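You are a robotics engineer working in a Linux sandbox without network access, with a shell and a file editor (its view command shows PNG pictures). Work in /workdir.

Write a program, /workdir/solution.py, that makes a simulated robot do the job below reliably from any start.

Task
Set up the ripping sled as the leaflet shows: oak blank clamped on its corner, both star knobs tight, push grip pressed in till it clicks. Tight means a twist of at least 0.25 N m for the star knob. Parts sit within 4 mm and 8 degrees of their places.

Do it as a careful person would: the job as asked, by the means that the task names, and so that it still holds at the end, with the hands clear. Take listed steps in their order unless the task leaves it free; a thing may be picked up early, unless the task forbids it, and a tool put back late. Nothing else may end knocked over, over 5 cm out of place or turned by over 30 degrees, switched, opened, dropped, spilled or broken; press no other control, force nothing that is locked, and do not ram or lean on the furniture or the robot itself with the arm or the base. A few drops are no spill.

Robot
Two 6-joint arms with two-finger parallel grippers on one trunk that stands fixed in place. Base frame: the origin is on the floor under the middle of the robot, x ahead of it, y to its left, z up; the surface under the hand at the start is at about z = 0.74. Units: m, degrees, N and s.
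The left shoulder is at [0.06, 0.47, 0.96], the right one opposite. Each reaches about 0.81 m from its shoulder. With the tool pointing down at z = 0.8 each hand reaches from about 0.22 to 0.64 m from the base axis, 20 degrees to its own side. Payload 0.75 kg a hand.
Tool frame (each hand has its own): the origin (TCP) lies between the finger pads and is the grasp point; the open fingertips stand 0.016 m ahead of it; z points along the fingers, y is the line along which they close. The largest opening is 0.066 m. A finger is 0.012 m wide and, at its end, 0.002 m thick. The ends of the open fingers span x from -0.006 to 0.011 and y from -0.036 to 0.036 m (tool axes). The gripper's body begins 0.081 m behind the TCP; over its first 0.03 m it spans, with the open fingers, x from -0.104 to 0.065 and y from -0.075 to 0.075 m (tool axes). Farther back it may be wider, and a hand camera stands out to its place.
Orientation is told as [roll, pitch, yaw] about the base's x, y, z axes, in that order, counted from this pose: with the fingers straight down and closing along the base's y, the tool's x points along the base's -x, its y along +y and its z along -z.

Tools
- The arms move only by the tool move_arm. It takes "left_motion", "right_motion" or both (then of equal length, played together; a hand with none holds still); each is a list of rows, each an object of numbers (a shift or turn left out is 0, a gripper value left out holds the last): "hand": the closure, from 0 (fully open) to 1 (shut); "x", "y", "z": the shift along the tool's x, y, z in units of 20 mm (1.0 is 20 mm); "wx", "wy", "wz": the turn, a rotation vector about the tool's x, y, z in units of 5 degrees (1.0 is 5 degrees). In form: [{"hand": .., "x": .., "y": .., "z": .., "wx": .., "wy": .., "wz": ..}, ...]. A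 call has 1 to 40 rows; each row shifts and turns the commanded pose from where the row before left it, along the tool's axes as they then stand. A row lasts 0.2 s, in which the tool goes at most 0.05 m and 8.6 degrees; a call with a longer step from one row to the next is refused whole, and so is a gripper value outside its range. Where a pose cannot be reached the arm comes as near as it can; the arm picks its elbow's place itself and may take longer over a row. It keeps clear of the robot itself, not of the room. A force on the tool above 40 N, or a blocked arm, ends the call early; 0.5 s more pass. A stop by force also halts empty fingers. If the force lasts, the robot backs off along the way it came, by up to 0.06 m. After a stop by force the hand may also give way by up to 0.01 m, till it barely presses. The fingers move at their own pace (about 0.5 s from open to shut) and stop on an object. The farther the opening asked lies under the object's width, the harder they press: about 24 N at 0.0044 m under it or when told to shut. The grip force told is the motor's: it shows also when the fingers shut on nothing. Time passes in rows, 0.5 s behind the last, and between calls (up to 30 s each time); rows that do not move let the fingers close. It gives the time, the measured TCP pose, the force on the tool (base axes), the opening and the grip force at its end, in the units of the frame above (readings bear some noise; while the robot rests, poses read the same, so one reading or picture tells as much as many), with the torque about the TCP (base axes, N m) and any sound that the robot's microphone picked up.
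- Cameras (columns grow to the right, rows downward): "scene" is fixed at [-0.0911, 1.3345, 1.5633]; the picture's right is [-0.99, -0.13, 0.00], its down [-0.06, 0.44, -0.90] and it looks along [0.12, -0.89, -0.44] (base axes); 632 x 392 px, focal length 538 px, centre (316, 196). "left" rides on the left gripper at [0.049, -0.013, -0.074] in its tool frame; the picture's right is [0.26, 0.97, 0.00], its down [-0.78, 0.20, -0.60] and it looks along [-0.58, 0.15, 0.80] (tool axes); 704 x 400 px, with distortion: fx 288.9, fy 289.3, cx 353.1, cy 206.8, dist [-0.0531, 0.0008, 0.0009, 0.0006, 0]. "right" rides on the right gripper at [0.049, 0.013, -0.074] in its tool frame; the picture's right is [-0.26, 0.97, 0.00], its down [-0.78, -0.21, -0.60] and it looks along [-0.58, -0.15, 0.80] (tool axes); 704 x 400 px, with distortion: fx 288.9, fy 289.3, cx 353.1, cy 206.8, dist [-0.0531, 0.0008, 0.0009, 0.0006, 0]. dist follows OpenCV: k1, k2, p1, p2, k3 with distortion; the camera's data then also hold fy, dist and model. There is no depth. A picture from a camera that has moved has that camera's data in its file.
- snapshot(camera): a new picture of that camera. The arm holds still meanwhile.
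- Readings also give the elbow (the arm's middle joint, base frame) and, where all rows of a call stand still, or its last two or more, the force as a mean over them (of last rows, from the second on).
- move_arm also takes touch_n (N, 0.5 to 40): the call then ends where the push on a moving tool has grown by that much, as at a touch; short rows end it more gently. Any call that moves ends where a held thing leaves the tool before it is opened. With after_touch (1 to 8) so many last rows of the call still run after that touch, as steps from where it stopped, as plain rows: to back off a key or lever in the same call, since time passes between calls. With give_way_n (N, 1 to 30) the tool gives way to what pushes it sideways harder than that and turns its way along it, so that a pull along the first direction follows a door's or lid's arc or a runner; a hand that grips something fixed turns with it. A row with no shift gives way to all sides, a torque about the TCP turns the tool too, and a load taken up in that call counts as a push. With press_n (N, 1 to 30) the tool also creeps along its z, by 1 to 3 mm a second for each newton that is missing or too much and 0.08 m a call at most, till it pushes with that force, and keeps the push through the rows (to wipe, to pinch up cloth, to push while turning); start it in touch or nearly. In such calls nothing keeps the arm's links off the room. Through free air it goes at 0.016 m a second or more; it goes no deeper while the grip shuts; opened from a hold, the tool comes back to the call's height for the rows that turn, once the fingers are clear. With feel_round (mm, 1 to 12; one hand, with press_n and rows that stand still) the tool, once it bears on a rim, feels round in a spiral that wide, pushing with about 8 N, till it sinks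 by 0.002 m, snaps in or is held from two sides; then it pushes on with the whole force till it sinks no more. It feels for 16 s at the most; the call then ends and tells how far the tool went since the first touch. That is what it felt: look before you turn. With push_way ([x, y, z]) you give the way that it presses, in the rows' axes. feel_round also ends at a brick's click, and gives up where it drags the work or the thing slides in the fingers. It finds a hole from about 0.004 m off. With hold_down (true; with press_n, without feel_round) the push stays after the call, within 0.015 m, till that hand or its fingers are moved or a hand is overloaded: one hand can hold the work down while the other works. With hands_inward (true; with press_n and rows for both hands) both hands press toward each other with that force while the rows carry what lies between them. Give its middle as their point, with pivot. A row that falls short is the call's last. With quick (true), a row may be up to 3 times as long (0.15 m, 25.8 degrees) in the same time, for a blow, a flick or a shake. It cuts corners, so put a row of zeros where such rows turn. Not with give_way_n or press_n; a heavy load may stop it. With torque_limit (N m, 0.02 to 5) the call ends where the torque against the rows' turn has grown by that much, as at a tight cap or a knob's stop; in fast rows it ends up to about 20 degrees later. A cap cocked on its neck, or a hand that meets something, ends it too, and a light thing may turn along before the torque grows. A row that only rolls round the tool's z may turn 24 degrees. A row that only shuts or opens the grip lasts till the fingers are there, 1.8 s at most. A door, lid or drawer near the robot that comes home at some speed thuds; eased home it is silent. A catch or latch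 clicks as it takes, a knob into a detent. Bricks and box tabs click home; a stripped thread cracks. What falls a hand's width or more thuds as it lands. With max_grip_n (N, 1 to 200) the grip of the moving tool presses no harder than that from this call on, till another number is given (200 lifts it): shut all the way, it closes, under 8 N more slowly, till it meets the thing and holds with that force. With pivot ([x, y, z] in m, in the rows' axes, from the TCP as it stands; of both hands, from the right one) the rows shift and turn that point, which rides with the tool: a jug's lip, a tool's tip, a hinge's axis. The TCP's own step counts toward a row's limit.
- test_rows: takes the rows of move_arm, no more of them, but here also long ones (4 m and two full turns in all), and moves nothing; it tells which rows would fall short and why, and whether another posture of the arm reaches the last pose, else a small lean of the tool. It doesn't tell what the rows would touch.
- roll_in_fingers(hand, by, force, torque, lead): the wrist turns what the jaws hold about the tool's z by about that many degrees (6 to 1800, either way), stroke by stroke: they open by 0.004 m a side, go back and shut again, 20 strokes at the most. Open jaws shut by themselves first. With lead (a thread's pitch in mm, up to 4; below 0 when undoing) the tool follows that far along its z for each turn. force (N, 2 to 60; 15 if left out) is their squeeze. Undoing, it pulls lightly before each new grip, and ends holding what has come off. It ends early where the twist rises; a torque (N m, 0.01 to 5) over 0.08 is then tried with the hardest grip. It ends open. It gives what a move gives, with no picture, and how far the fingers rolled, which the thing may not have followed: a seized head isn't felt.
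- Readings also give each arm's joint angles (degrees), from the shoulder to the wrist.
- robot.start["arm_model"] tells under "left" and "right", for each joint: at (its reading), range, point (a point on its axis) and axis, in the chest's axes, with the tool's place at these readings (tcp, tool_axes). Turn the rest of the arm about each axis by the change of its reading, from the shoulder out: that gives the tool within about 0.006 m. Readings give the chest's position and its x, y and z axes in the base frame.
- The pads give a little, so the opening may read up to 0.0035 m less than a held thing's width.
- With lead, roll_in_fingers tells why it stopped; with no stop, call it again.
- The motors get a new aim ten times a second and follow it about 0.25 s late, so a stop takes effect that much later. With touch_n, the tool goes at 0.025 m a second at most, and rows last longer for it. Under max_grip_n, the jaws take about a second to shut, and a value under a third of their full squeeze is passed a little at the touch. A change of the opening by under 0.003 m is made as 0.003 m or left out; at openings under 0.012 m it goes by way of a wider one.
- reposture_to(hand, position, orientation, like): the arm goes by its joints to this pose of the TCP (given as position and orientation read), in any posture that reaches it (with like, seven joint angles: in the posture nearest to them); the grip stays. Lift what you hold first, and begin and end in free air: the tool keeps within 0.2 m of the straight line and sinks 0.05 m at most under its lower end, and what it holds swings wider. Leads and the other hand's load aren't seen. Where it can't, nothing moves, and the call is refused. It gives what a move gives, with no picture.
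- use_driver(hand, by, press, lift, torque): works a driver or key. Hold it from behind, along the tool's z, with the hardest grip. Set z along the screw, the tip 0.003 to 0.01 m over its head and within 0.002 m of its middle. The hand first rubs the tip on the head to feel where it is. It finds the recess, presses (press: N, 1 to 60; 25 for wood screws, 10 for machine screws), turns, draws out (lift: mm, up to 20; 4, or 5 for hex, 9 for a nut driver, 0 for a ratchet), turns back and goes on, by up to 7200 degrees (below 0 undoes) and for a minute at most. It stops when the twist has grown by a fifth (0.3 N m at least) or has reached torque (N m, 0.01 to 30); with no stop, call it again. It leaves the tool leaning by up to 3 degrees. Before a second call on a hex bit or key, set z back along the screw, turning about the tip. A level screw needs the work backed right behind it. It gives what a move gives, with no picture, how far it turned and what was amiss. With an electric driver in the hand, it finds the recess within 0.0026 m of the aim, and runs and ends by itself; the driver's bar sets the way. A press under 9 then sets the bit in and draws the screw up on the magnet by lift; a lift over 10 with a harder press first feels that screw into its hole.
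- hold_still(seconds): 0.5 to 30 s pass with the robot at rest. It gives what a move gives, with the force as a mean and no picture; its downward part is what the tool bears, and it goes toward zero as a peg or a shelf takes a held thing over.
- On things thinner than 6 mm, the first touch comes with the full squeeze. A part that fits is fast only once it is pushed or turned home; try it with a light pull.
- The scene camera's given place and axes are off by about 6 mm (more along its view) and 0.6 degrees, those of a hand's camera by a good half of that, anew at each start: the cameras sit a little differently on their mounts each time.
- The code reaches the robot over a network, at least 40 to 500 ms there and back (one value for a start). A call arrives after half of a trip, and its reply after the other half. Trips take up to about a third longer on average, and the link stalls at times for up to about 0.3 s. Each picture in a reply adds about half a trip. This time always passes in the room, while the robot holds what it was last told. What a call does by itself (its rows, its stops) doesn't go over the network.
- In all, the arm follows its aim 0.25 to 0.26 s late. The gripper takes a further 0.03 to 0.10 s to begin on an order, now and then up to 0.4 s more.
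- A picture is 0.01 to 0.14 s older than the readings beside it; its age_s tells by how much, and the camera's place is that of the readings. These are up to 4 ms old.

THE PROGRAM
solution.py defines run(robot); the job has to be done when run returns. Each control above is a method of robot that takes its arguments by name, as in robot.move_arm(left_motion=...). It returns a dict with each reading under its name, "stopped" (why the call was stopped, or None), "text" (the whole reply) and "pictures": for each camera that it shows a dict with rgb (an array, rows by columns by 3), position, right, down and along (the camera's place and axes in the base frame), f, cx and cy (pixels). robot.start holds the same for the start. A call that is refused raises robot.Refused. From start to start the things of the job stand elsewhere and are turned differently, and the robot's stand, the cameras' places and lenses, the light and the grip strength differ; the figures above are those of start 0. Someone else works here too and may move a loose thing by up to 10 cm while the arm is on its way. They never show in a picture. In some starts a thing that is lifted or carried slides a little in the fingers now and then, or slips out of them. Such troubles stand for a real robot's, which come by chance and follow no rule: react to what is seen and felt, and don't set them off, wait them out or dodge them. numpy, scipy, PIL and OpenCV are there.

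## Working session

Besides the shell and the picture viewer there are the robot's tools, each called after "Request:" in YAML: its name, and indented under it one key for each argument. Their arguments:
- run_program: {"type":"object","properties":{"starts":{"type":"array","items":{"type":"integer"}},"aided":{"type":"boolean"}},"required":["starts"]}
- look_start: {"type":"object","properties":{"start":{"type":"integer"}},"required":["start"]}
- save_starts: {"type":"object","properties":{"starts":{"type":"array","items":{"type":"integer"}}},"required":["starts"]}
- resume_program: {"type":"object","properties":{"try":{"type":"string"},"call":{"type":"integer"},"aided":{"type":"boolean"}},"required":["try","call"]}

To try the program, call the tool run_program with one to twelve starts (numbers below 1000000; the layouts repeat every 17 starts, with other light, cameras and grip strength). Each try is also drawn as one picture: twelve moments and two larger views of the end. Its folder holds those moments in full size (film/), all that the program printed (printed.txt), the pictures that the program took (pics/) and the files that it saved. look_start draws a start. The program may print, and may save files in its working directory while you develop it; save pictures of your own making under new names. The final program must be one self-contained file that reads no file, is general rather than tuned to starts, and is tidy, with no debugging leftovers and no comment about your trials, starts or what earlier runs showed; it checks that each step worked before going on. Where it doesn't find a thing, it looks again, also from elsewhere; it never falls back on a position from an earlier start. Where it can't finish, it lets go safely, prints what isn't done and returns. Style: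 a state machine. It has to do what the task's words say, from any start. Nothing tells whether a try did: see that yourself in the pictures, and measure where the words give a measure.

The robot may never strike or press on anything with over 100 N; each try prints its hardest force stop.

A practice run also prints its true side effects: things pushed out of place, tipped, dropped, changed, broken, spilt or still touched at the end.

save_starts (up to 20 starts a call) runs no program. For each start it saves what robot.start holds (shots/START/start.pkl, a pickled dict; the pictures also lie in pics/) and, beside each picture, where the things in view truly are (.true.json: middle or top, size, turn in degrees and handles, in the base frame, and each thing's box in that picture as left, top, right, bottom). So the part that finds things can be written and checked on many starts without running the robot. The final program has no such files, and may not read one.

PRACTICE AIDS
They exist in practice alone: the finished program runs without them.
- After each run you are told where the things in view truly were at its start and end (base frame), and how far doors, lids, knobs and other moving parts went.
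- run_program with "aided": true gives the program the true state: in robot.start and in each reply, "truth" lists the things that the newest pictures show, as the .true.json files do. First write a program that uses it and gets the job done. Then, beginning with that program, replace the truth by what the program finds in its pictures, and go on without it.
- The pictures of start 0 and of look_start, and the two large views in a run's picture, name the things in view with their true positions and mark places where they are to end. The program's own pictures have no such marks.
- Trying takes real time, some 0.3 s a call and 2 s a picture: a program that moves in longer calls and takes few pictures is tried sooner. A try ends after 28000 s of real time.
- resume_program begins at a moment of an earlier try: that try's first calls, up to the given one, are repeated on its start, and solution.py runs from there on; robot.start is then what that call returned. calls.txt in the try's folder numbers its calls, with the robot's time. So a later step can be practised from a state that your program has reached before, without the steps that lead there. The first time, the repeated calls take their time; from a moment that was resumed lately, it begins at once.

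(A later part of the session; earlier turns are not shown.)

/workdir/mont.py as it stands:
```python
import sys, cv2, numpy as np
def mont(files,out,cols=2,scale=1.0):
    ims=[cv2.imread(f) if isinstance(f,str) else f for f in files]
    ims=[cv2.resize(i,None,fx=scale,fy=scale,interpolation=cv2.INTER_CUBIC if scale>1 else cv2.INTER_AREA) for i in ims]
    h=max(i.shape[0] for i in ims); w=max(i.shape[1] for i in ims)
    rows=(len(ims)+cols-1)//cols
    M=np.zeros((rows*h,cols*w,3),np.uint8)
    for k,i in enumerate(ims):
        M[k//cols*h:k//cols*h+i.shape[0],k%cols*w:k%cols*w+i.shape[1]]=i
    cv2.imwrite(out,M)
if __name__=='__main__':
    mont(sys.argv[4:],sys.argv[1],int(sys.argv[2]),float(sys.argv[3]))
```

View /workdir/v/a.png

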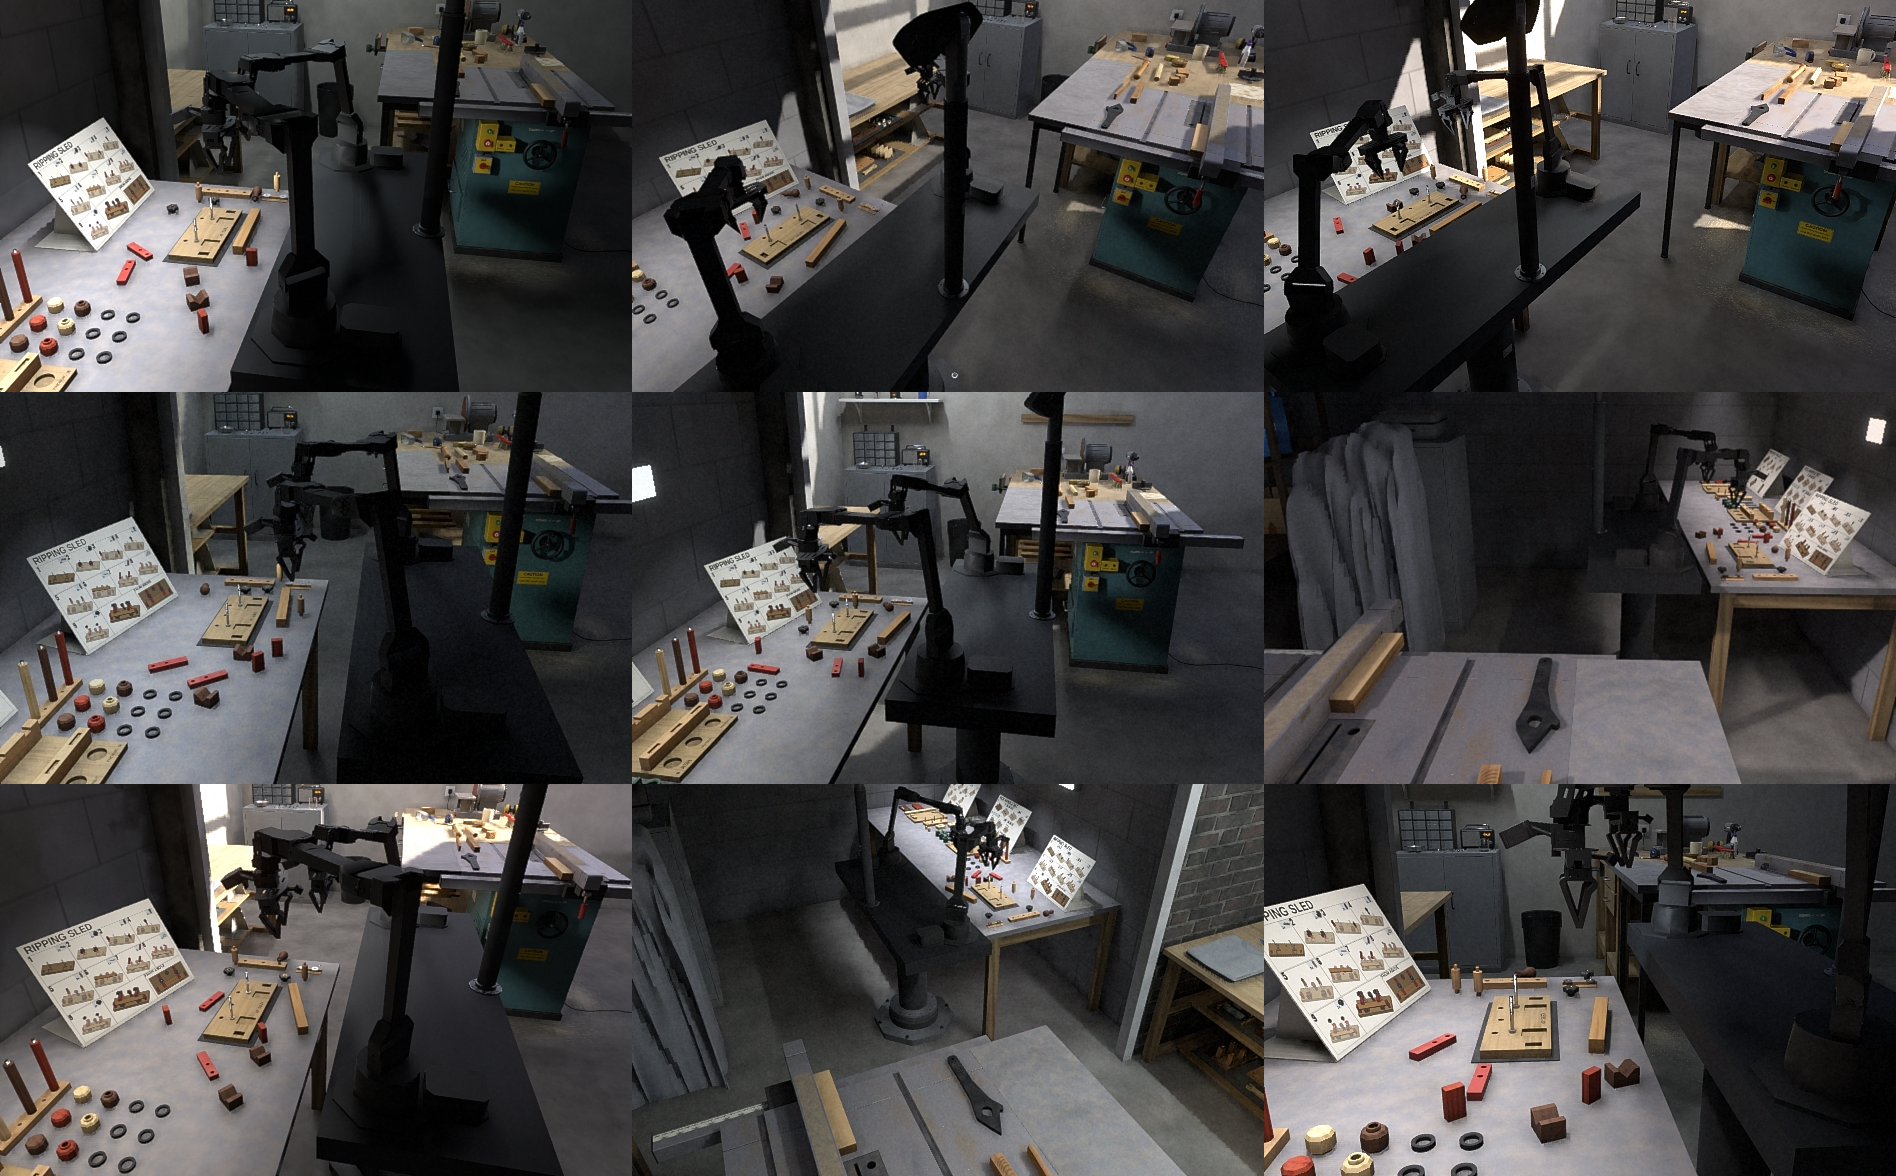

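View /workdir/v/b.png

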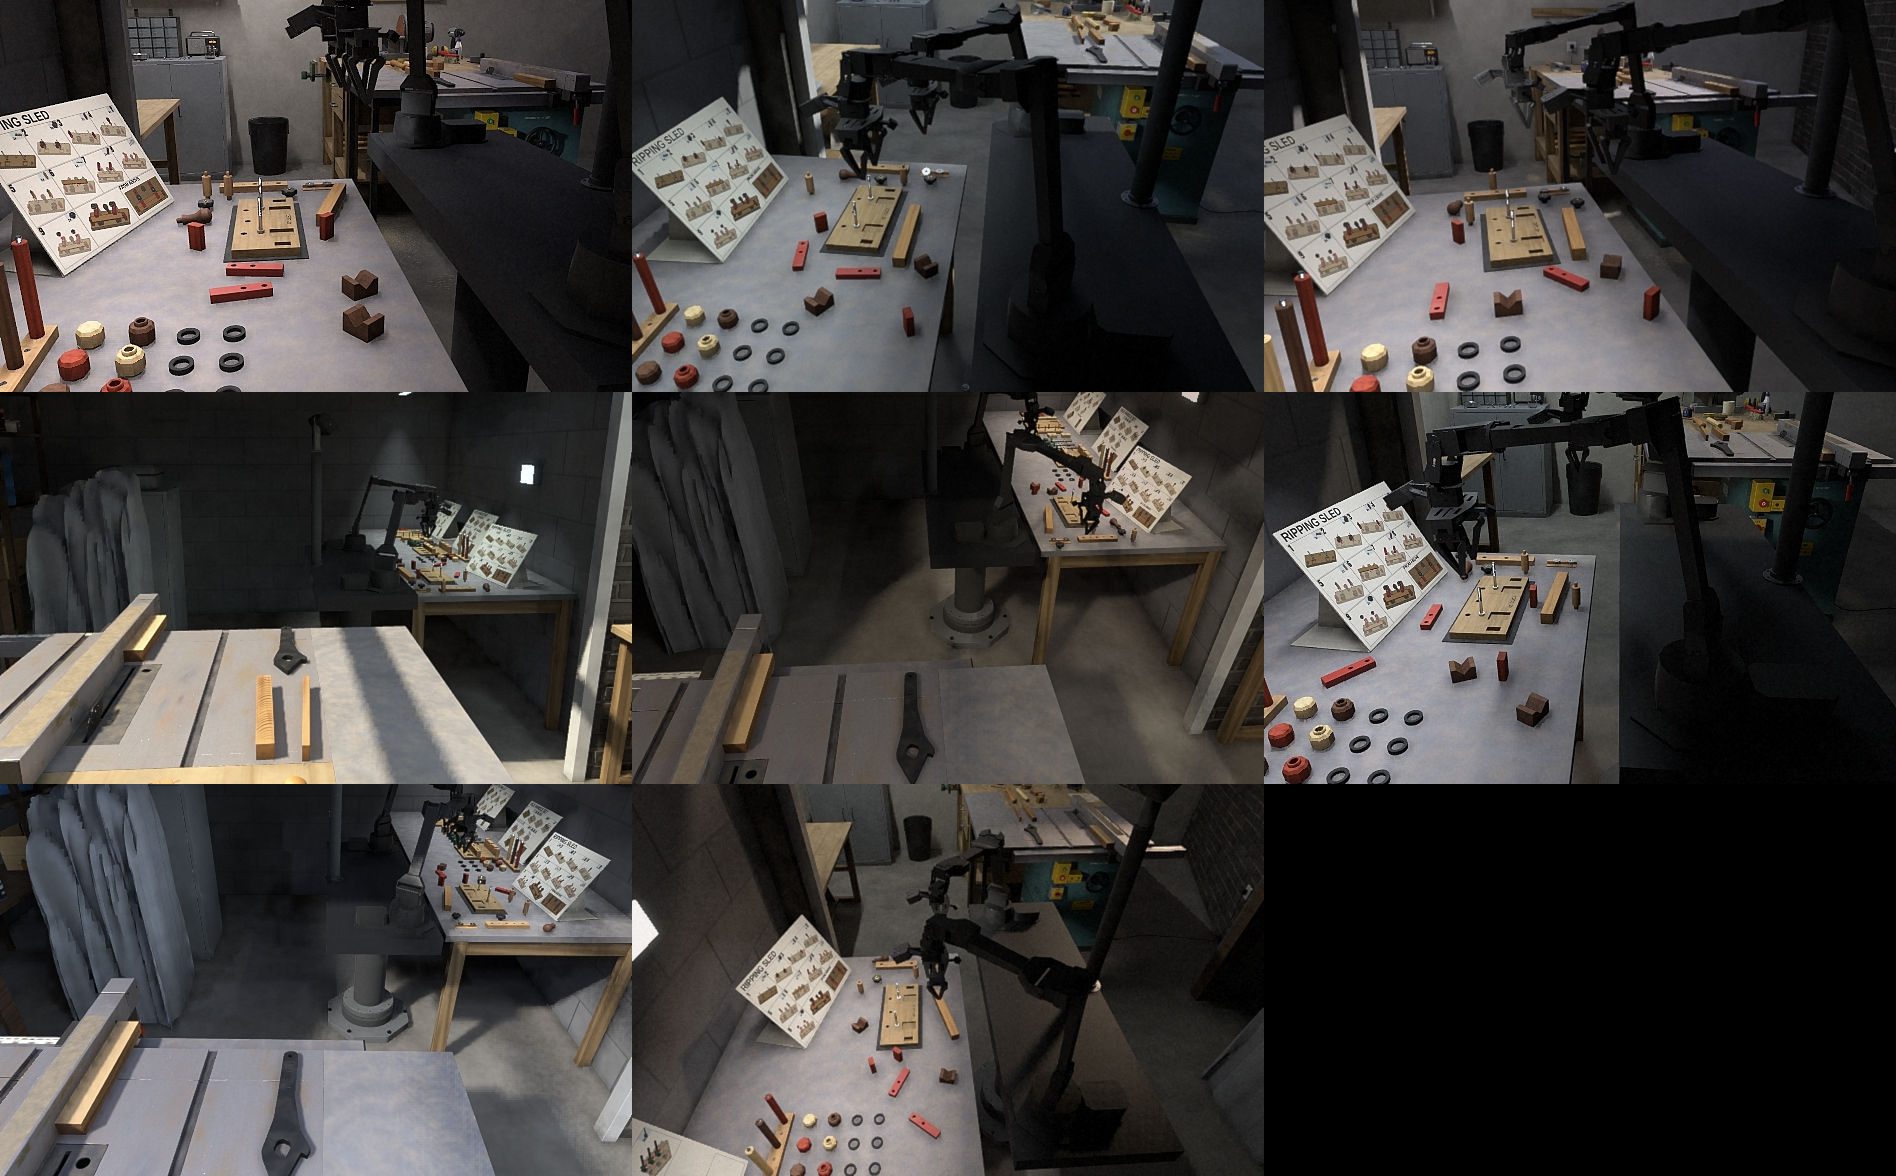

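```bash
cd /workdir; python3 - <<'E'
import json,pickle
for s in range(17):
    d=pickle.load(open(f'shots/{s}/start.pkl','rb'))
    seen={}
    for c in ('scene','left','right'):
        for x in json.load(open(f'shots/{s}/pics/000_{c}.true.json'))['things']:
            seen[(x['name'],tuple(x['centre']))]=x
    print('START',s,d['left_position'],d['right_position'])
    by={}
    for (n,c),x in sorted(seen.items()):
        by.setdefault(n,[]).append(f"({c[0]:.3f},{c[1]:.3f},{c[2]:.3f} y{x['yaw']:.0f} t{x['tilt']})")
    print('   '+'; '.join(n+' '+''.join(v) for n,v in by.items() if n!='rubber ring'))
E
```

```text
START 0 [0.3002, 0.188, 1.0756] [0.3274, -0.1306, 1.0491]
   clamp bar (0.589,0.210,0.748 y-169 t0)(0.601,0.106,0.748 y57 t0); end stop (0.270,0.108,0.766 y-84 t0)(0.309,0.393,0.766 y-140 t0); heel post (0.305,-0.371,0.777 y108 t0)(0.547,-0.241,0.777 y-81 t0); push grip (0.364,-0.303,0.755 y150 t83); ripping sled (0.442,-0.025,0.790 y-90 t0); short oak blank (0.328,-0.055,0.755 y-88 t0); star knob (0.494,-0.236,0.751 y-93 t0)(0.608,-0.154,0.751 y36 t0); vee block (0.354,0.306,0.755 y127 t0)(0.407,0.209,0.755 y29 t0); washer (0.272,-0.310,0.753 y-90 t0)(0.328,-0.310,0.753 y-90 t0)
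START 1 [0.3558, 0.2197, 0.989] [0.3406, -0.7009, 1.0594]
   clamp bar (0.495,0.272,0.748 y17 t0)(0.644,0.099,0.748 y-117 t0); end stop (0.438,0.259,0.766 y153 t0)(0.659,0.033,0.766 y42 t0); heel post (0.431,-0.191,0.777 y36 t0)(0.664,-0.232,0.777 y-154 t0); push grip (0.688,-0.155,0.755 y-26 t83); ripping sled (0.492,0.025,0.790 y-90 t0); short oak blank (0.330,-0.013,0.755 y-74 t0); star knob (0.538,-0.178,0.751 y-15 t0)(0.646,-0.046,0.751 y11 t0); vee block (0.322,0.223,0.755 y28 t0)(0.342,0.369,0.755 y88 t0); washer (0.378,-0.260,0.753 y-90 t0)
START 2 [0.2858, 0.0447, 1.0405] [0.449, -0.3884, 1.0051]
   clamp bar (0.296,0.252,0.748 y97 t0)(0.618,0.087,0.748 y-117 t0); end stop (0.286,0.077,0.766 y-140 t0)(0.336,0.156,0.766 y13 t0); heel post (0.430,-0.476,0.777 y90 t0)(0.626,-0.368,0.777 y177 t0); leaflet (0.816,-0.238,0.873 y-95 t0); push grip (0.409,-0.330,0.755 y-173 t83); ripping sled (0.442,-0.125,0.790 y-90 t0); short oak blank (0.290,-0.179,0.755 y-89 t0); star knob (0.540,-0.326,0.751 y-52 t0)(0.587,-0.230,0.751 y0 t0); vee block (0.291,-0.006,0.755 y143 t0)(0.552,-0.109,0.755 y-2 t0)
START 3 [0.3304, 0.1242, 0.9989] [0.3299, -0.126, 1.0549]
   clamp bar (0.531,0.258,0.748 y-52 t0)(0.656,0.204,0.748 y-57 t0); end stop (0.383,0.112,0.766 y-74 t0)(0.417,0.190,0.766 y136 t0); heel post (0.356,-0.137,0.777 y100 t0)(0.474,-0.408,0.777 y2 t0); push grip (0.713,-0.283,0.755 y-21 t83); ripping sled (0.542,-0.075,0.790 y-90 t0); short oak blank (0.416,-0.169,0.755 y-84 t0); star knob (0.498,-0.302,0.751 y48 t0)(0.571,-0.287,0.751 y-95 t0); vee block (0.471,0.132,0.755 y-92 t0)(0.506,0.344,0.755 y71 t0); washer (0.382,-0.362,0.753 y-85 t0)(0.434,-0.362,0.753 y-95 t0)
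START 4 [0.4435, 0.3381, 1.0278] [0.2848, -0.0438, 1.0763]
   clamp bar (0.412,0.313,0.748 y14 t0)(0.629,0.363,0.748 y-97 t0); end stop (0.327,0.335,0.766 y13 t0)(0.707,0.245,0.766 y21 t0); heel post (0.516,-0.174,0.777 y18 t0)(0.637,-0.006,0.777 y116 t0); push grip (0.389,-0.188,0.755 y-110 t83); short oak blank (0.310,0.004,0.755 y82 t0); star knob (0.605,-0.172,0.751 y-137 t0)(0.625,0.077,0.751 y-82 t0); vee block (0.320,0.198,0.755 y-120 t0)(0.511,0.252,0.755 y51 t0); washer (0.319,-0.261,0.753 y-84 t0)(0.377,-0.258,0.753 y-88 t0)
START 5 [0.315, 0.1626, 1.0484] [0.3698, -0.1944, 1.0217]
   clamp bar (0.535,0.123,0.748 y67 t0)(0.632,0.224,0.748 y-93 t0); end stop (0.414,0.218,0.766 y-13 t0)(0.630,0.143,0.766 y128 t0); heel post (0.395,-0.276,0.777 y38 t0)(0.643,-0.132,0.777 y-36 t0); push grip (0.631,0.004,0.755 y16 t83); ripping sled (0.492,-0.075,0.790 y-90 t0); short oak blank (0.318,-0.071,0.755 y-96 t0); star knob (0.322,-0.290,0.751 y118 t0)(0.573,-0.280,0.751 y8 t0); vee block (0.319,0.221,0.755 y-48 t0)(0.420,0.288,0.755 y-92 t0); washer (0.322,-0.360,0.753 y-90 t0)(0.370,-0.358,0.753 y-94 t0)
START 6 [0.3413, 0.2416, 1.0806] [0.2856, -0.0365, 1.0452]
   clamp bar (0.499,0.379,0.748 y43 t0)(0.606,0.103,0.748 y-14 t0); end stop (0.394,0.247,0.766 y39 t0)(0.691,0.221,0.766 y-140 t0); heel post (0.351,-0.091,0.777 y126 t0)(0.625,-0.156,0.777 y156 t0); push grip (0.463,-0.205,0.760 y-44 t99); ripping sled (0.492,0.125,0.790 y-90 t0); short oak blank (0.334,0.091,0.755 y111 t0); star knob (0.418,-0.077,0.751 y-86 t0)(0.619,-0.078,0.751 y4 t0); vee block (0.378,0.324,0.755 y-131 t0)(0.399,0.474,0.755 y52 t0); washer (0.329,-0.159,0.753 y-88 t0)(0.374,-0.160,0.753 y-90 t0)
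START 7 [0.3726, 0.1885, 0.9798] [0.3717, -0.1894, 1.0149]
   clamp bar (0.539,0.277,0.748 y128 t0)(0.632,0.201,0.748 y11 t0); end stop (0.427,0.177,0.766 y-26 t0)(0.489,0.151,0.766 y89 t0); heel post (0.623,-0.026,0.777 y104 t0)(0.680,-0.137,0.777 y50 t0); push grip (0.661,-0.333,0.755 y-36 t83); ripping sled (0.492,-0.025,0.790 y-90 t0); short oak blank (0.332,0.059,0.755 y-73 t0); star knob (0.357,-0.230,0.751 y-121 t0)(0.595,-0.245,0.751 y-164 t0); vee block (0.365,0.269,0.755 y70 t0)(0.563,0.169,0.755 y105 t0); washer (0.322,-0.310,0.753 y-90 t0)(0.374,-0.308,0.753 y-93 t0)
START 8 [0.3839, 0.26, 1.0206] [0.2693, -0.1069, 1.0672]
   clamp bar (0.545,0.269,0.748 y176 t0)(0.649,0.124,0.748 y146 t0); end stop (0.367,0.327,0.766 y134 t0)(0.570,0.364,0.766 y124 t0); heel post (0.601,-0.192,0.777 y114 t0)(0.658,-0.217,0.777 y37 t0); push grip (0.496,-0.306,0.759 y-80 t97); ripping sled (0.492,0.025,0.790 y-90 t0); short oak blank (0.327,0.040,0.755 y-98 t0); star knob (0.327,-0.315,0.751 y-1 t0)(0.376,-0.179,0.751 y146 t0); vee block (0.311,0.269,0.755 y109 t0)(0.434,0.411,0.755 y19 t0); washer (0.322,-0.260,0.753 y-90 t0)(0.381,-0.261,0.753 y-94 t0)
START 9 [0.3268, 0.1359, 1.0553] [0.3204, -0.1487, 1.0396]
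   clamp bar (0.511,0.136,0.748 y-98 t0)(0.532,0.218,0.748 y98 t0); end stop (0.368,-0.013,0.766 y136 t0)(0.627,0.013,0.766 y-126 t0); heel post (0.583,-0.286,0.777 y-115 t0)(0.637,-0.292,0.777 y83 t0); push grip (0.649,-0.125,0.755 y70 t83); ripping sled (0.492,-0.075,0.790 y-90 t0); short oak blank (0.336,-0.189,0.755 y73 t0); star knob (0.433,-0.283,0.751 y-151 t0)(0.633,-0.217,0.751 y1 t0); vee block (0.340,0.227,0.755 y-64 t0)(0.354,0.341,0.755 y-141 t0); washer (0.329,-0.359,0.753 y-94 t0)(0.376,-0.357,0.753 y-92 t0)
START 10 [0.4055, 0.2611, 1.0246] [0.346, -0.064, 0.9877]
   clamp bar (0.451,0.259,0.748 y97 t0)(0.606,0.210,0.748 y-167 t0); end stop (0.307,0.410,0.766 y-154 t0)(0.596,0.093,0.766 y131 t0); heel post (0.432,-0.171,0.777 y-120 t0)(0.694,-0.087,0.777 y6 t0); push grip (0.605,-0.197,0.755 y-109 t83); ripping sled (0.492,0.025,0.790 y-90 t0); short oak blank (0.368,0.100,0.755 y90 t0); star knob (0.355,-0.195,0.751 y154 t0)(0.507,-0.181,0.751 y-24 t0); vee block (0.302,0.225,0.755 y43 t0)(0.503,0.364,0.755 y-31 t0); washer (0.333,-0.259,0.753 y-89 t0)(0.376,-0.254,0.752 y-92 t41)
START 11 [0.3372, 0.1064, 0.9764] [0.4401, -0.3157, 0.9802]
   clamp bar (0.417,0.109,0.748 y-142 t0)(0.651,0.133,0.748 y-3 t0); end stop (0.296,0.257,0.766 y128 t0)(0.623,-0.124,0.766 y33 t0); heel post (0.528,-0.457,0.777 y104 t0)(0.596,-0.218,0.777 y42 t0); push grip (0.633,-0.324,0.755 y-24 t83); ripping sled (0.492,-0.125,0.790 y-90 t0); short oak blank (0.361,-0.090,0.755 y85 t0); star knob (0.309,-0.274,0.751 y-44 t0)(0.391,-0.336,0.751 y62 t0); vee block (0.322,0.097,0.755 y154 t0)(0.533,0.183,0.755 y-92 t0); washer (0.381,-0.408,0.753 y-98 t0)
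START 12 [0.4788, 0.3515, 0.9892] [0.3441, -0.0738, 0.9998]
   clamp bar (0.556,0.372,0.748 y-55 t0)(0.574,0.101,0.748 y157 t0); end stop (0.347,0.059,0.766 y-4 t0)(0.376,0.289,0.766 y-164 t0); heel post (0.392,-0.247,0.777 y31 t0)(0.574,-0.028,0.777 y115 t0); push grip (0.621,-0.215,0.755 y-47 t83); short oak blank (0.291,0.107,0.755 y-88 t0); star knob (0.279,-0.085,0.751 y-94 t0)(0.311,-0.147,0.751 y-70 t0); vee block (0.307,0.307,0.755 y157 t0); walnut socket knob (0.615,0.482,0.757 y-79 t0); washer (0.267,-0.214,0.753 y-91 t0)(0.331,-0.208,0.753 y-86 t0)
START 13 [0.2727, 0.0977, 1.0704] [0.3112, -0.731, 1.0146]
   clamp bar (0.509,0.225,0.748 y10 t0)(0.638,-0.083,0.748 y16 t0); end stop (0.347,0.152,0.766 y114 t0)(0.618,0.229,0.766 y-177 t0); heel post (0.526,-0.292,0.777 y163 t0)(0.677,-0.384,0.777 y162 t0); push grip (0.651,-0.238,0.755 y-139 t83); ripping sled (0.492,-0.075,0.790 y-90 t0); short oak blank (0.346,-0.169,0.755 y-102 t0); star knob (0.336,-0.415,0.751 y113 t0)(0.652,-0.314,0.751 y56 t0); vee block (0.365,0.221,0.755 y60 t0)(0.443,0.153,0.755 y101 t0); washer (0.378,-0.360,0.753 y-90 t0)
START 14 [0.4528, 0.3078, 0.9979] [0.2803, -0.0709, 1.0702]
   clamp bar (0.628,0.088,0.748 y2 t0)(0.716,0.315,0.748 y141 t0); end stop (0.393,0.001,0.766 y3 t0)(0.406,0.301,0.766 y-177 t0); heel post (0.285,0.012,0.777 y-85 t0)(0.448,-0.186,0.777 y-110 t0); push grip (0.619,-0.162,0.755 y157 t83); short oak blank (0.341,-0.026,0.755 y-94 t0); star knob (0.559,-0.186,0.751 y-74 t0)(0.665,-0.277,0.751 y133 t0); vee block (0.328,0.410,0.755 y152 t0)(0.487,0.302,0.755 y115 t0); washer (0.322,-0.260,0.753 y-90 t0)(0.366,-0.262,0.753 y-89 t0)
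START 15 [0.3283, 0.1308, 1.0183] [0.3389, -0.0969, 1.0138]
   clamp bar (0.377,0.302,0.748 y11 t0)(0.642,0.066,0.748 y-135 t0); end stop (0.345,0.157,0.766 y-142 t0)(0.476,0.192,0.766 y-163 t0); heel post (0.625,-0.050,0.777 y-76 t0)(0.643,-0.189,0.777 y-75 t0); push grip (0.691,-0.336,0.755 y-13 t83); ripping sled (0.492,-0.025,0.790 y-90 t0); short oak blank (0.334,-0.039,0.755 y77 t0); star knob (0.327,-0.232,0.751 y15 t0)(0.518,-0.241,0.751 y125 t0); vee block (0.402,0.398,0.755 y143 t0)(0.563,0.194,0.755 y-11 t0); washer (0.327,-0.309,0.753 y-100 t0)(0.378,-0.310,0.753 y-90 t0)
START 16 [0.3498, 0.2295, 1.0732] [0.3328, -0.1176, 1.0451]
   clamp bar (0.406,0.460,0.748 y-128 t0)(0.484,0.316,0.748 y-26 t0); end stop (0.493,0.224,0.766 y-128 t0)(0.573,0.261,0.766 y-158 t0); heel post (0.436,-0.181,0.777 y45 t0)(0.654,-0.100,0.777 y-176 t0); push grip (0.596,-0.296,0.755 y-45 t83); ripping sled (0.492,0.025,0.790 y-90 t0); short oak blank (0.328,0.039,0.755 y-74 t0); star knob (0.335,-0.154,0.751 y-50 t0)(0.599,-0.169,0.751 y20 t0); vee block (0.331,0.308,0.755 y76 t0)(0.637,0.079,0.755 y-40 t0); washer (0.322,-0.260,0.753 y-90 t0)(0.383,-0.258,0.753 y-92 t0)
```

```bash
cd /workdir; cat > base.py <<'E'
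import numpy as np, pickle, math
from scipy.spatial.transform import Rotation as Rot
R0=np.diag([-1.,1.,-1.])
def ori(o): return Rot.from_euler('xyz',o,degrees=True).as_matrix()@R0
def pose(r,h): return np.array(r[h+'_position'],float), ori(r[h+'_orientation'])
def rows_to(p0,Ra,p1,Rb,step=0.04,ang=8.0,hand=None,n=None):
    rv=Rot.from_matrix(Ra.T@Rb).as_rotvec()
    if n is None: n=max(1,int(math.ceil(np.linalg.norm(p1-p0)/step)),int(math.ceil(np.degrees(np.linalg.norm(rv))/ang)))
    rows=[];R=Ra
    for i in range(n):
        d=R.T@(p1-p0)/n/0.02; w=np.degrees(rv)/n/5
        row=dict(x=float(d[0]),y=float(d[1]),z=float(d[2]),wx=float(w[0]),wy=float(w[1]),wz=float(w[2]))
        if hand is not None: row['hand']=hand
        rows.append(row); R=R@Rot.from_rotvec(rv/n).as_matrix()
    return rows
E
cat base.py > solution.py; cat >> solution.py <<'E'
def run(robot):
    r=robot.start
    print([a for a in dir(robot) if not a.startswith('_')])
    print(r.get('truth'))
    def go(h,p,o,show=True):
        nonlocal r
        p0,Ra=pose(r,h)
        r=robot.move_arm(**{h+'_motion':rows_to(p0,Ra,np.array(p,float),ori(o))})
        print('goal',p,o,'got',r[h+'_position'],r[h+'_orientation'],r[h+'_wrist_force'],r['stopped'],list(r['pictures']),r['clock'])
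    go('right',[0.5,-0.14,1.03],[0,-15,0])
    print(r['text']); print({k:v for k,v in r.items() if k not in ('pictures','text')})
    s=robot.snapshot(camera='right'); print(s['text'], s.keys())
    for y in (-0.27,-0.14,-0.02):
        for (x,z) in ((0.68,1.0),(0.66,0.90)):
            go('right',[x,y,z],[0,-45,0])
            s=robot.snapshot(camera='right')
    go('right',[0.5,-0.14,1.0],[0,0,0])
    for i in range(3):
        r=robot.move_arm(right_motion=[{}]); print(r['right_position'],r['right_orientation'],r['clock'])
E
```

```text
(no output)
```

Request:
run_program:
  starts: [0]
  aided: true

```text
start 0: the program ran to its end; ended at 17 s after 18 calls; force stops 0; side effects: none; picture: runs/003_start0/film.png
truly, at the start (base frame, m): vee block middle [0.354, 0.306, 0.755], turned 127.0 degrees; end stop middle [0.27, 0.108, 0.766], turned -84.0 degrees; heel post middle [0.305, -0.371, 0.777], turned 108.0 degrees; clamp bar middle [0.601, 0.106, 0.748], turned 57.0 degrees; washer middle [0.272, -0.31, 0.753], turned -90.0 degrees; vee block middle [0.407, 0.209, 0.755], turned 29.0 degrees; end stop middle [0.309, 0.393, 0.766], turned -140.0 degrees; heel post middle [0.547, -0.241, 0.777], turned -81.0 degrees; clamp bar middle [0.589, 0.21, 0.748], turned -169.0 degrees; washer middle [0.328, -0.31, 0.753], turned -90.0 degrees; short oak blank middle [0.328, -0.055, 0.755], turned -88.0 degrees; star knob middle [0.494, -0.236, 0.751], turned -93.0 degrees; star knob middle [0.608, -0.154, 0.751], turned 36.0 degrees; push grip middle [0.364, -0.303, 0.755], turned 150.0 degrees; ripping sled middle [0.442, -0.025, 0.79], turned -90.0 degrees; rubber ring middle [0.488, 0.382, 0.744], turned -90.0 degrees
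truly, at the end (base frame, m): vee block middle [0.354, 0.306, 0.755], turned 127.0 degrees; end stop middle [0.27, 0.108, 0.766], turned -84.0 degrees; heel post middle [0.305, -0.371, 0.777], turned 108.0 degrees; clamp bar middle [0.601, 0.106, 0.748], turned 57.0 degrees; vee block middle [0.407, 0.209, 0.755], turned 29.0 degrees; end stop middle [0.309, 0.393, 0.766], turned -140.0 degrees; heel post middle [0.547, -0.241, 0.777], turned -81.0 degrees; clamp bar middle [0.589, 0.21, 0.748], turned -169.0 degrees; short oak blank middle [0.328, -0.055, 0.755], turned -88.0 degrees; star knob middle [0.494, -0.236, 0.751], turned -93.0 degrees; star knob middle [0.608, -0.154, 0.751], turned 36.0 degrees; push grip middle [0.364, -0.303, 0.755], turned 150.0 degrees; ripping sled middle [0.442, -0.025, 0.79], turned -90.0 degrees; leaflet middle [0.826, -0.087, 0.873], turned -89.0 degrees; rubber ring middle [0.488, 0.382, 0.744], turned -90.0 degrees
ize': [0.036, 0.048, 0.03], 'yaw': 29.0, 'tilt': 0, 'foot_top_z': [0.74, 0.77]}, {'name': 'end stop', 'centre': [0.309, 0.393, 0.766], 'size': [0.016, 0.03, 0.052], 'yaw': -140.0, 'tilt': 0, 'foot_top_z': [0.74, 0.792]}, {'name': 'heel post', 'centre': [0.547, -0.241, 0.777], 'size': [0.022, 0.022, 0.075], 'yaw': -81.0, 'tilt': 0, 'foot_top_z': [0.74, 0.815]}, {'name': 'clamp bar', 'centre': [0.589, 0.21, 0.748], 'size': [0.024, 0.1, 0.016], 'yaw': -169.0, 'tilt': 0, 'foot_top_z': [0.74, 0.756]}, {'name': 'washer', 'centre': [0.328, -0.31, 0.753], 'size': [0.024, 0.024, 0.002], 'yaw': -90.0, 'tilt': 0, 'foot_top_z': [0.752, 0.754]}, {'name': 'short oak blank', 'centre': [0.328, -0.055, 0.755], 'size': [0.239, 0.03, 0.03], 'yaw': -88.0, 'tilt': 0, 'foot_top_z': [0.74, 0.77]}, {'name': 'star knob', 'centre': [0.494,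 -0.236, 0.751], 'size': [0.039, 0.039, 0.023], 'yaw': -93.0, 'tilt': 0, 'foot_top_z': [0.74, 0.763]}, {'name': 'star knob', 'centre': [0.608, -0.154, 0.751], 'size': [0.039, 0.039, 0.023], 'yaw': 36.0, 'tilt': 0, 'foot_top_z': [0.74, 0.763]}, {'name': 'push grip', 'centre': [0.364, -0.303, 0.755], 'size': [0.035, 0.035, 0.077], 'yaw': 150.0, 'tilt': 83, 'foot_top_z': [0.731, 0.779]}, {'name': 'ripping sled', 'centre': [0.442, -0.025, 0.79], 'size': [0.3, 0.129, 0.094], 'yaw': -90.0, 'tilt': 0, 'foot_top_z': [0.743, 0.837]}, {'name': 'leaflet', 'centre': [0.826, -0.087, 0.873], 'size': [0.42, 0.193, 0.265], 'yaw': -89.0, 'tilt': 0, 'foot_top_z': [0.74, 1.005]}]}
taken dict_keys(['stopped', 'text', 'taken', 'truth', 'pictures'])
goal [0.68, -0.27, 1.0] [0, -45, 0] got [0.682, -0.2689, 1.0013] [0.5, -45.0, -0.3] [-2.4, -1.4, 0.3] None [] 3.9
goal [0.66, -0.27, 0.9] [0, -45, 0] got [0.6635, -0.2723, 0.9038] [0.4, -45.6, -0.2] [0.6, 0.0, 0.6] None [] 5.5
goal [0.68, -0.14, 1.0] [0, -45, 0] got [0.6777, -0.1423, 0.9907] [-0.8, -44.5, 0.6] [-1.9, -1.7, 0.7] None [] 7.6
goal [0.66, -0.14, 0.9] [0, -45, 0] got [0.66, -0.14, 0.8839] [-1.2, -43.9, 0.8] [6.2, 4.0, -2.3] None [] 9.3
goal [0.68, -0.02, 1.0] [0, -45, 0] got [0.6635, -0.0966, 0.9401] [0.2, -45.5, 0.2] [-3.7, -2.3, -0.2] None [] 10.7
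goal [0.66, -0.02, 0.9] [0, -45, 0] got [0.6642, -0.0964, 0.939] [0.3, -45.5, -0.2] [-1.9, -1.6, 0.6] None [] 11.9
goal [0.5, -0.14, 1.0] [0, 0, 0] got [0.4987, -0.1352, 0.9887] [-0.7, -0.1, 0.8] [6.5, 4.3, 1.7] None [] 14.1
[0.4975, -0.1352, 0.9894] [-0.6, 0.1, 0.8] 15.0
[0.4975, -0.1353, 0.9895] [-0.6, 0.1, 0.8] 15.9
[0.4975, -0.1354, 0.9896] [-0.6, 0.1, 0.8] 16.8
```

```bash
cd /workdir; ls runs/003_start0 runs/003_start0/*/; cut -c1-400 runs/003_start0/printed.txt; cat runs/003_start0/calls.txt | cut -c1-300
```

```text
runs/003_start0:
calls.txt
film
film.png
pics
printed.txt
solution.py

runs/003_start0/film/:
00_0s.png
01_0s.png
02_5s.png
03_5s.png
04_5s.png
05_11s.png
06_11s.png
07_16s.png
08_16s.png
09_16s.png
10_17s.png
11_17s.png

runs/003_start0/pics/:
000_left.json
000_left.png
000_right.json
000_right.png
000_scene.json
000_scene.png
002_right.json
002_right.png
004_right.json
004_right.png
007_right.json
007_right.png
009_right.json
009_right.png
011_right.json
011_right.png
014_right.json
014_right.png
016_right.json
016_right.png
['Refused', 'start']
[{'name': 'vee block', 'centre': [0.354, 0.306, 0.755], 'size': [0.036, 0.048, 0.03], 'yaw': 127.0, 'tilt': 0, 'foot_top_z': [0.74, 0.77]}, {'name': 'end stop', 'centre': [0.27, 0.108, 0.766], 'size': [0.016, 0.03, 0.052], 'yaw': -84.0, 'tilt': 0, 'foot_top_z': [0.74, 0.792]}, {'name': 'heel post', 'centre': [0.305, -0.371, 0.777], 'size': [0.022, 0.022, 0.075], 'yaw': 108.0, 'tilt': 0, 'foot_top_
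goal [0.5, -0.14, 1.03] [0, -15, 0] got [0.4989, -0.1409, 1.0308] [0.3, -14.3, -0.5] [-3.7, -4.1, -1.4] None [] 1.6
clock: 1.6
left_position: [0.3002, 0.1879, 1.0756]
left_orientation: [0.9, 0.8, -0.2]
left_wrist_force: [0.4, -1.0, -0.6]
left_ft_torque: [-0.01, 0.01, 0.03]
left_width: 0.0661
left_grip_force: 0.1
left_joint angles: [49.6, 3.0, 0.0, 83.4, 0.0, 94.8, 49.4]
left_elbow: [0.1091, 0.4131, 1.256]
right_position: [0.4989, -0.1409, 1.0308]
right_orientation: [0.3, -14.3, -0.5]
right_wrist_force: [-3.7, -4.1, -1.4]
right_ft_torque: [-0.02, 0.1, -0.05]
right_width: 0.0661
right_grip_force: 0.1
right_joint angles: [40.2, 32.9, 0.0, 48.5, -9.1, 87.5, 40.1]
right_elbow: [0.223, -0.333, 1.18]
right joints allow a turn about the tool's z of: [130.0, -210.0]
chest position: [-0.0, 0.0001, 0.9601]
chest axes: [[1.0, 0.0, 0.0], [0.0, 1.0, 0.0], [0.0, 0.0, 1.0]]
{'stopped': None, 'clock': 1.6, 'left_position': [0.3002, 0.1879, 1.0756], 'left_orientation': [0.9, 0.8, -0.2], 'left_wrist_force': [0.4, -1.0, -0.6], 'left_ft_torque': [-0.01, 0.01, 0.03], 'left_width': 0.0661, 'left_grip_force': 0.1, 'left_joint angles': [49.6, 3.0, 0.0, 83.4, 0.0, 94.8, 49.4], 'left_elbow': [0.1091, 0.4131, 1.256], 'right_position': [0.4989, -0.1409, 1.0308], 'right_orientatio
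taken dict_keys(['stopped', 'text', 'taken', 'truth', 'pictures'])
goal [0.68, -0.27, 1.0] [0, -45, 0] got [0.682, -0.2689, 1.0013] [0.5, -45.0, -0.3] [-2.4, -1.4, 0.3] None [] 3.9
goal [0.66, -0.27, 0.9] [0, -45, 0] got [0.6635, -0.2723, 0.9038] [0.4, -45.6, -0.2] [0.6, 0.0, 0.6] None [] 5.5
goal [0.68, -0.14, 1.0] [0, -45, 0] got [0.6777, -0.1423, 0.9907] [-0.8, -44.5, 0.6] [-1.9, -1.7, 0.7] None [] 7.6
goal [0.66, -0.14, 0.9] [0, -45, 0] got [0.66, -0.14, 0.8839] [-1.2, -43.9, 0.8] [6.2, 4.0, -2.3] None [] 9.3
goal [0.68, -0.02, 1.0] [0, -45, 0] got [0.6635, -0.0966, 0.9401] [0.2, -45.5, 0.2] [-3.7, -2.3, -0.2] None [] 10.7
goal [0.66, -0.02, 0.9] [0, -45, 0] got [0.6642, -0.0964, 0.939] [0.3, -45.5, -0.2] [-1.9, -1.6, 0.6] None [] 11.9
goal [0.5, -0.14, 1.0] [0, 0, 0] got [0.4987, -0.1352, 0.9887] [-0.7, -0.1, 0.8] [6.5, 4.3, 1.7] None [] 14.1
[0.4975, -0.1352, 0.9894] [-0.6, 0.1, 0.8] 15.0
[0.4975, -0.1353, 0.9895] [-0.6, 0.1, 0.8] 15.9
[0.4975, -0.1354, 0.9896] [-0.6, 0.1, 0.8] 16.8
1 1.6 s move_arm
2 1.8 s snapshot
3 3.9 s move_arm
4 4.1 s snapshot
5 5.5 s move_arm
6 5.7 s snapshot
7 7.6 s move_arm
8 7.8 s snapshot
9 9.3 s move_arm
10 9.5 s snapshot
11 10.7 s move_arm
12 10.9 s snapshot
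13 11.9 s move_arm
14 12.1 s snapshot
15 14.1 s move_arm
16 15.0 s move_arm
17 15.9 s move_arm
18 16.8 s move_arm
```

View /workdir/runs/003_start0/film.png

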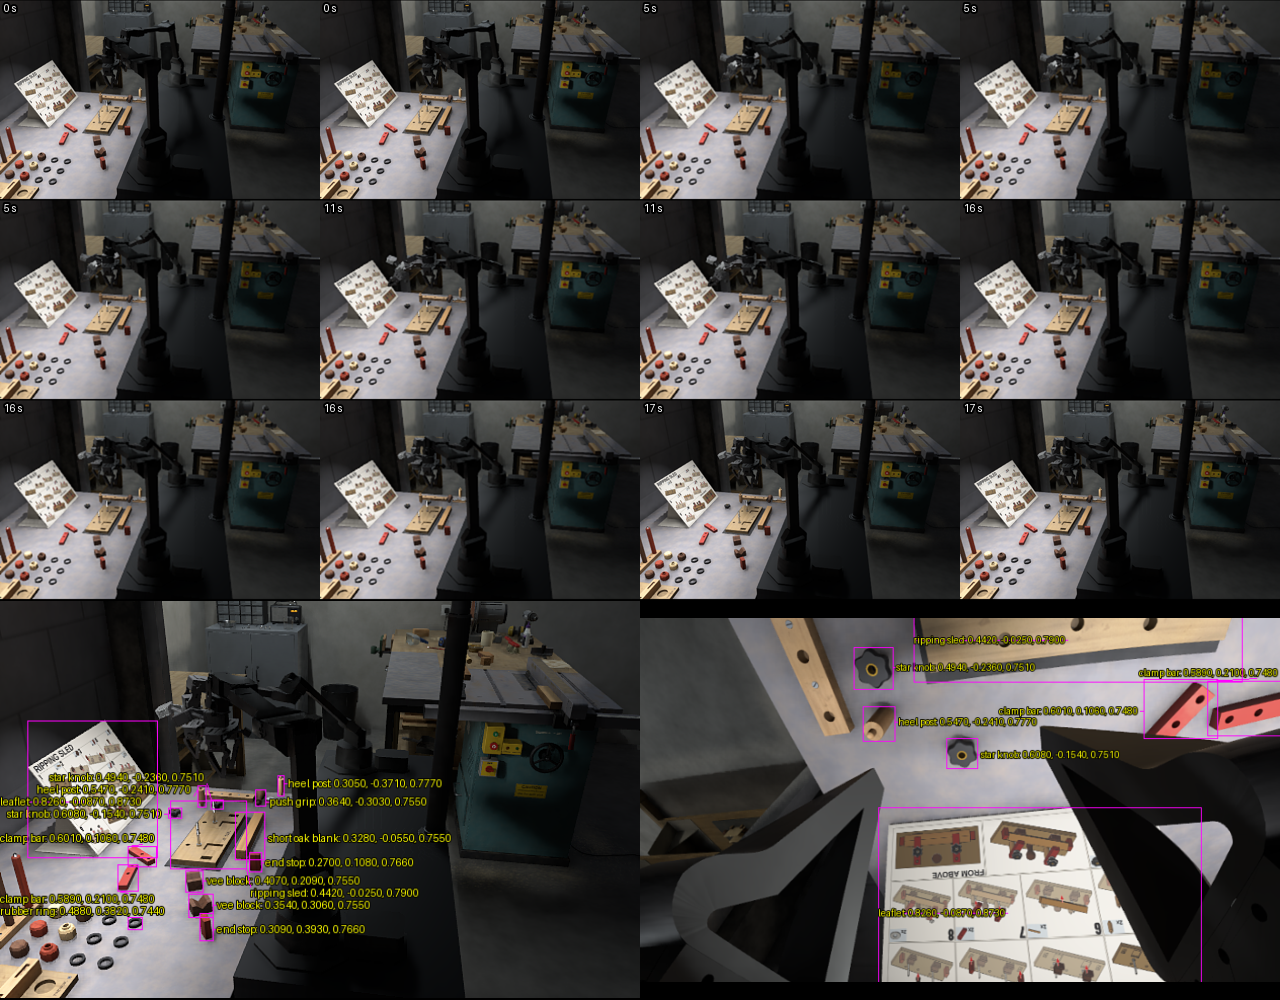

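```bash
cd /workdir; python3 - <<'E'
import cv2
from mont import mont
fs=[cv2.imread(f'runs/003_start0/pics/{i:03d}_right.png')[::-1,::-1] for i in (4,7,9,11,14,2)]
mont(fs,'v/a.png',2,1.4)
E
```

```text
(no output)
```

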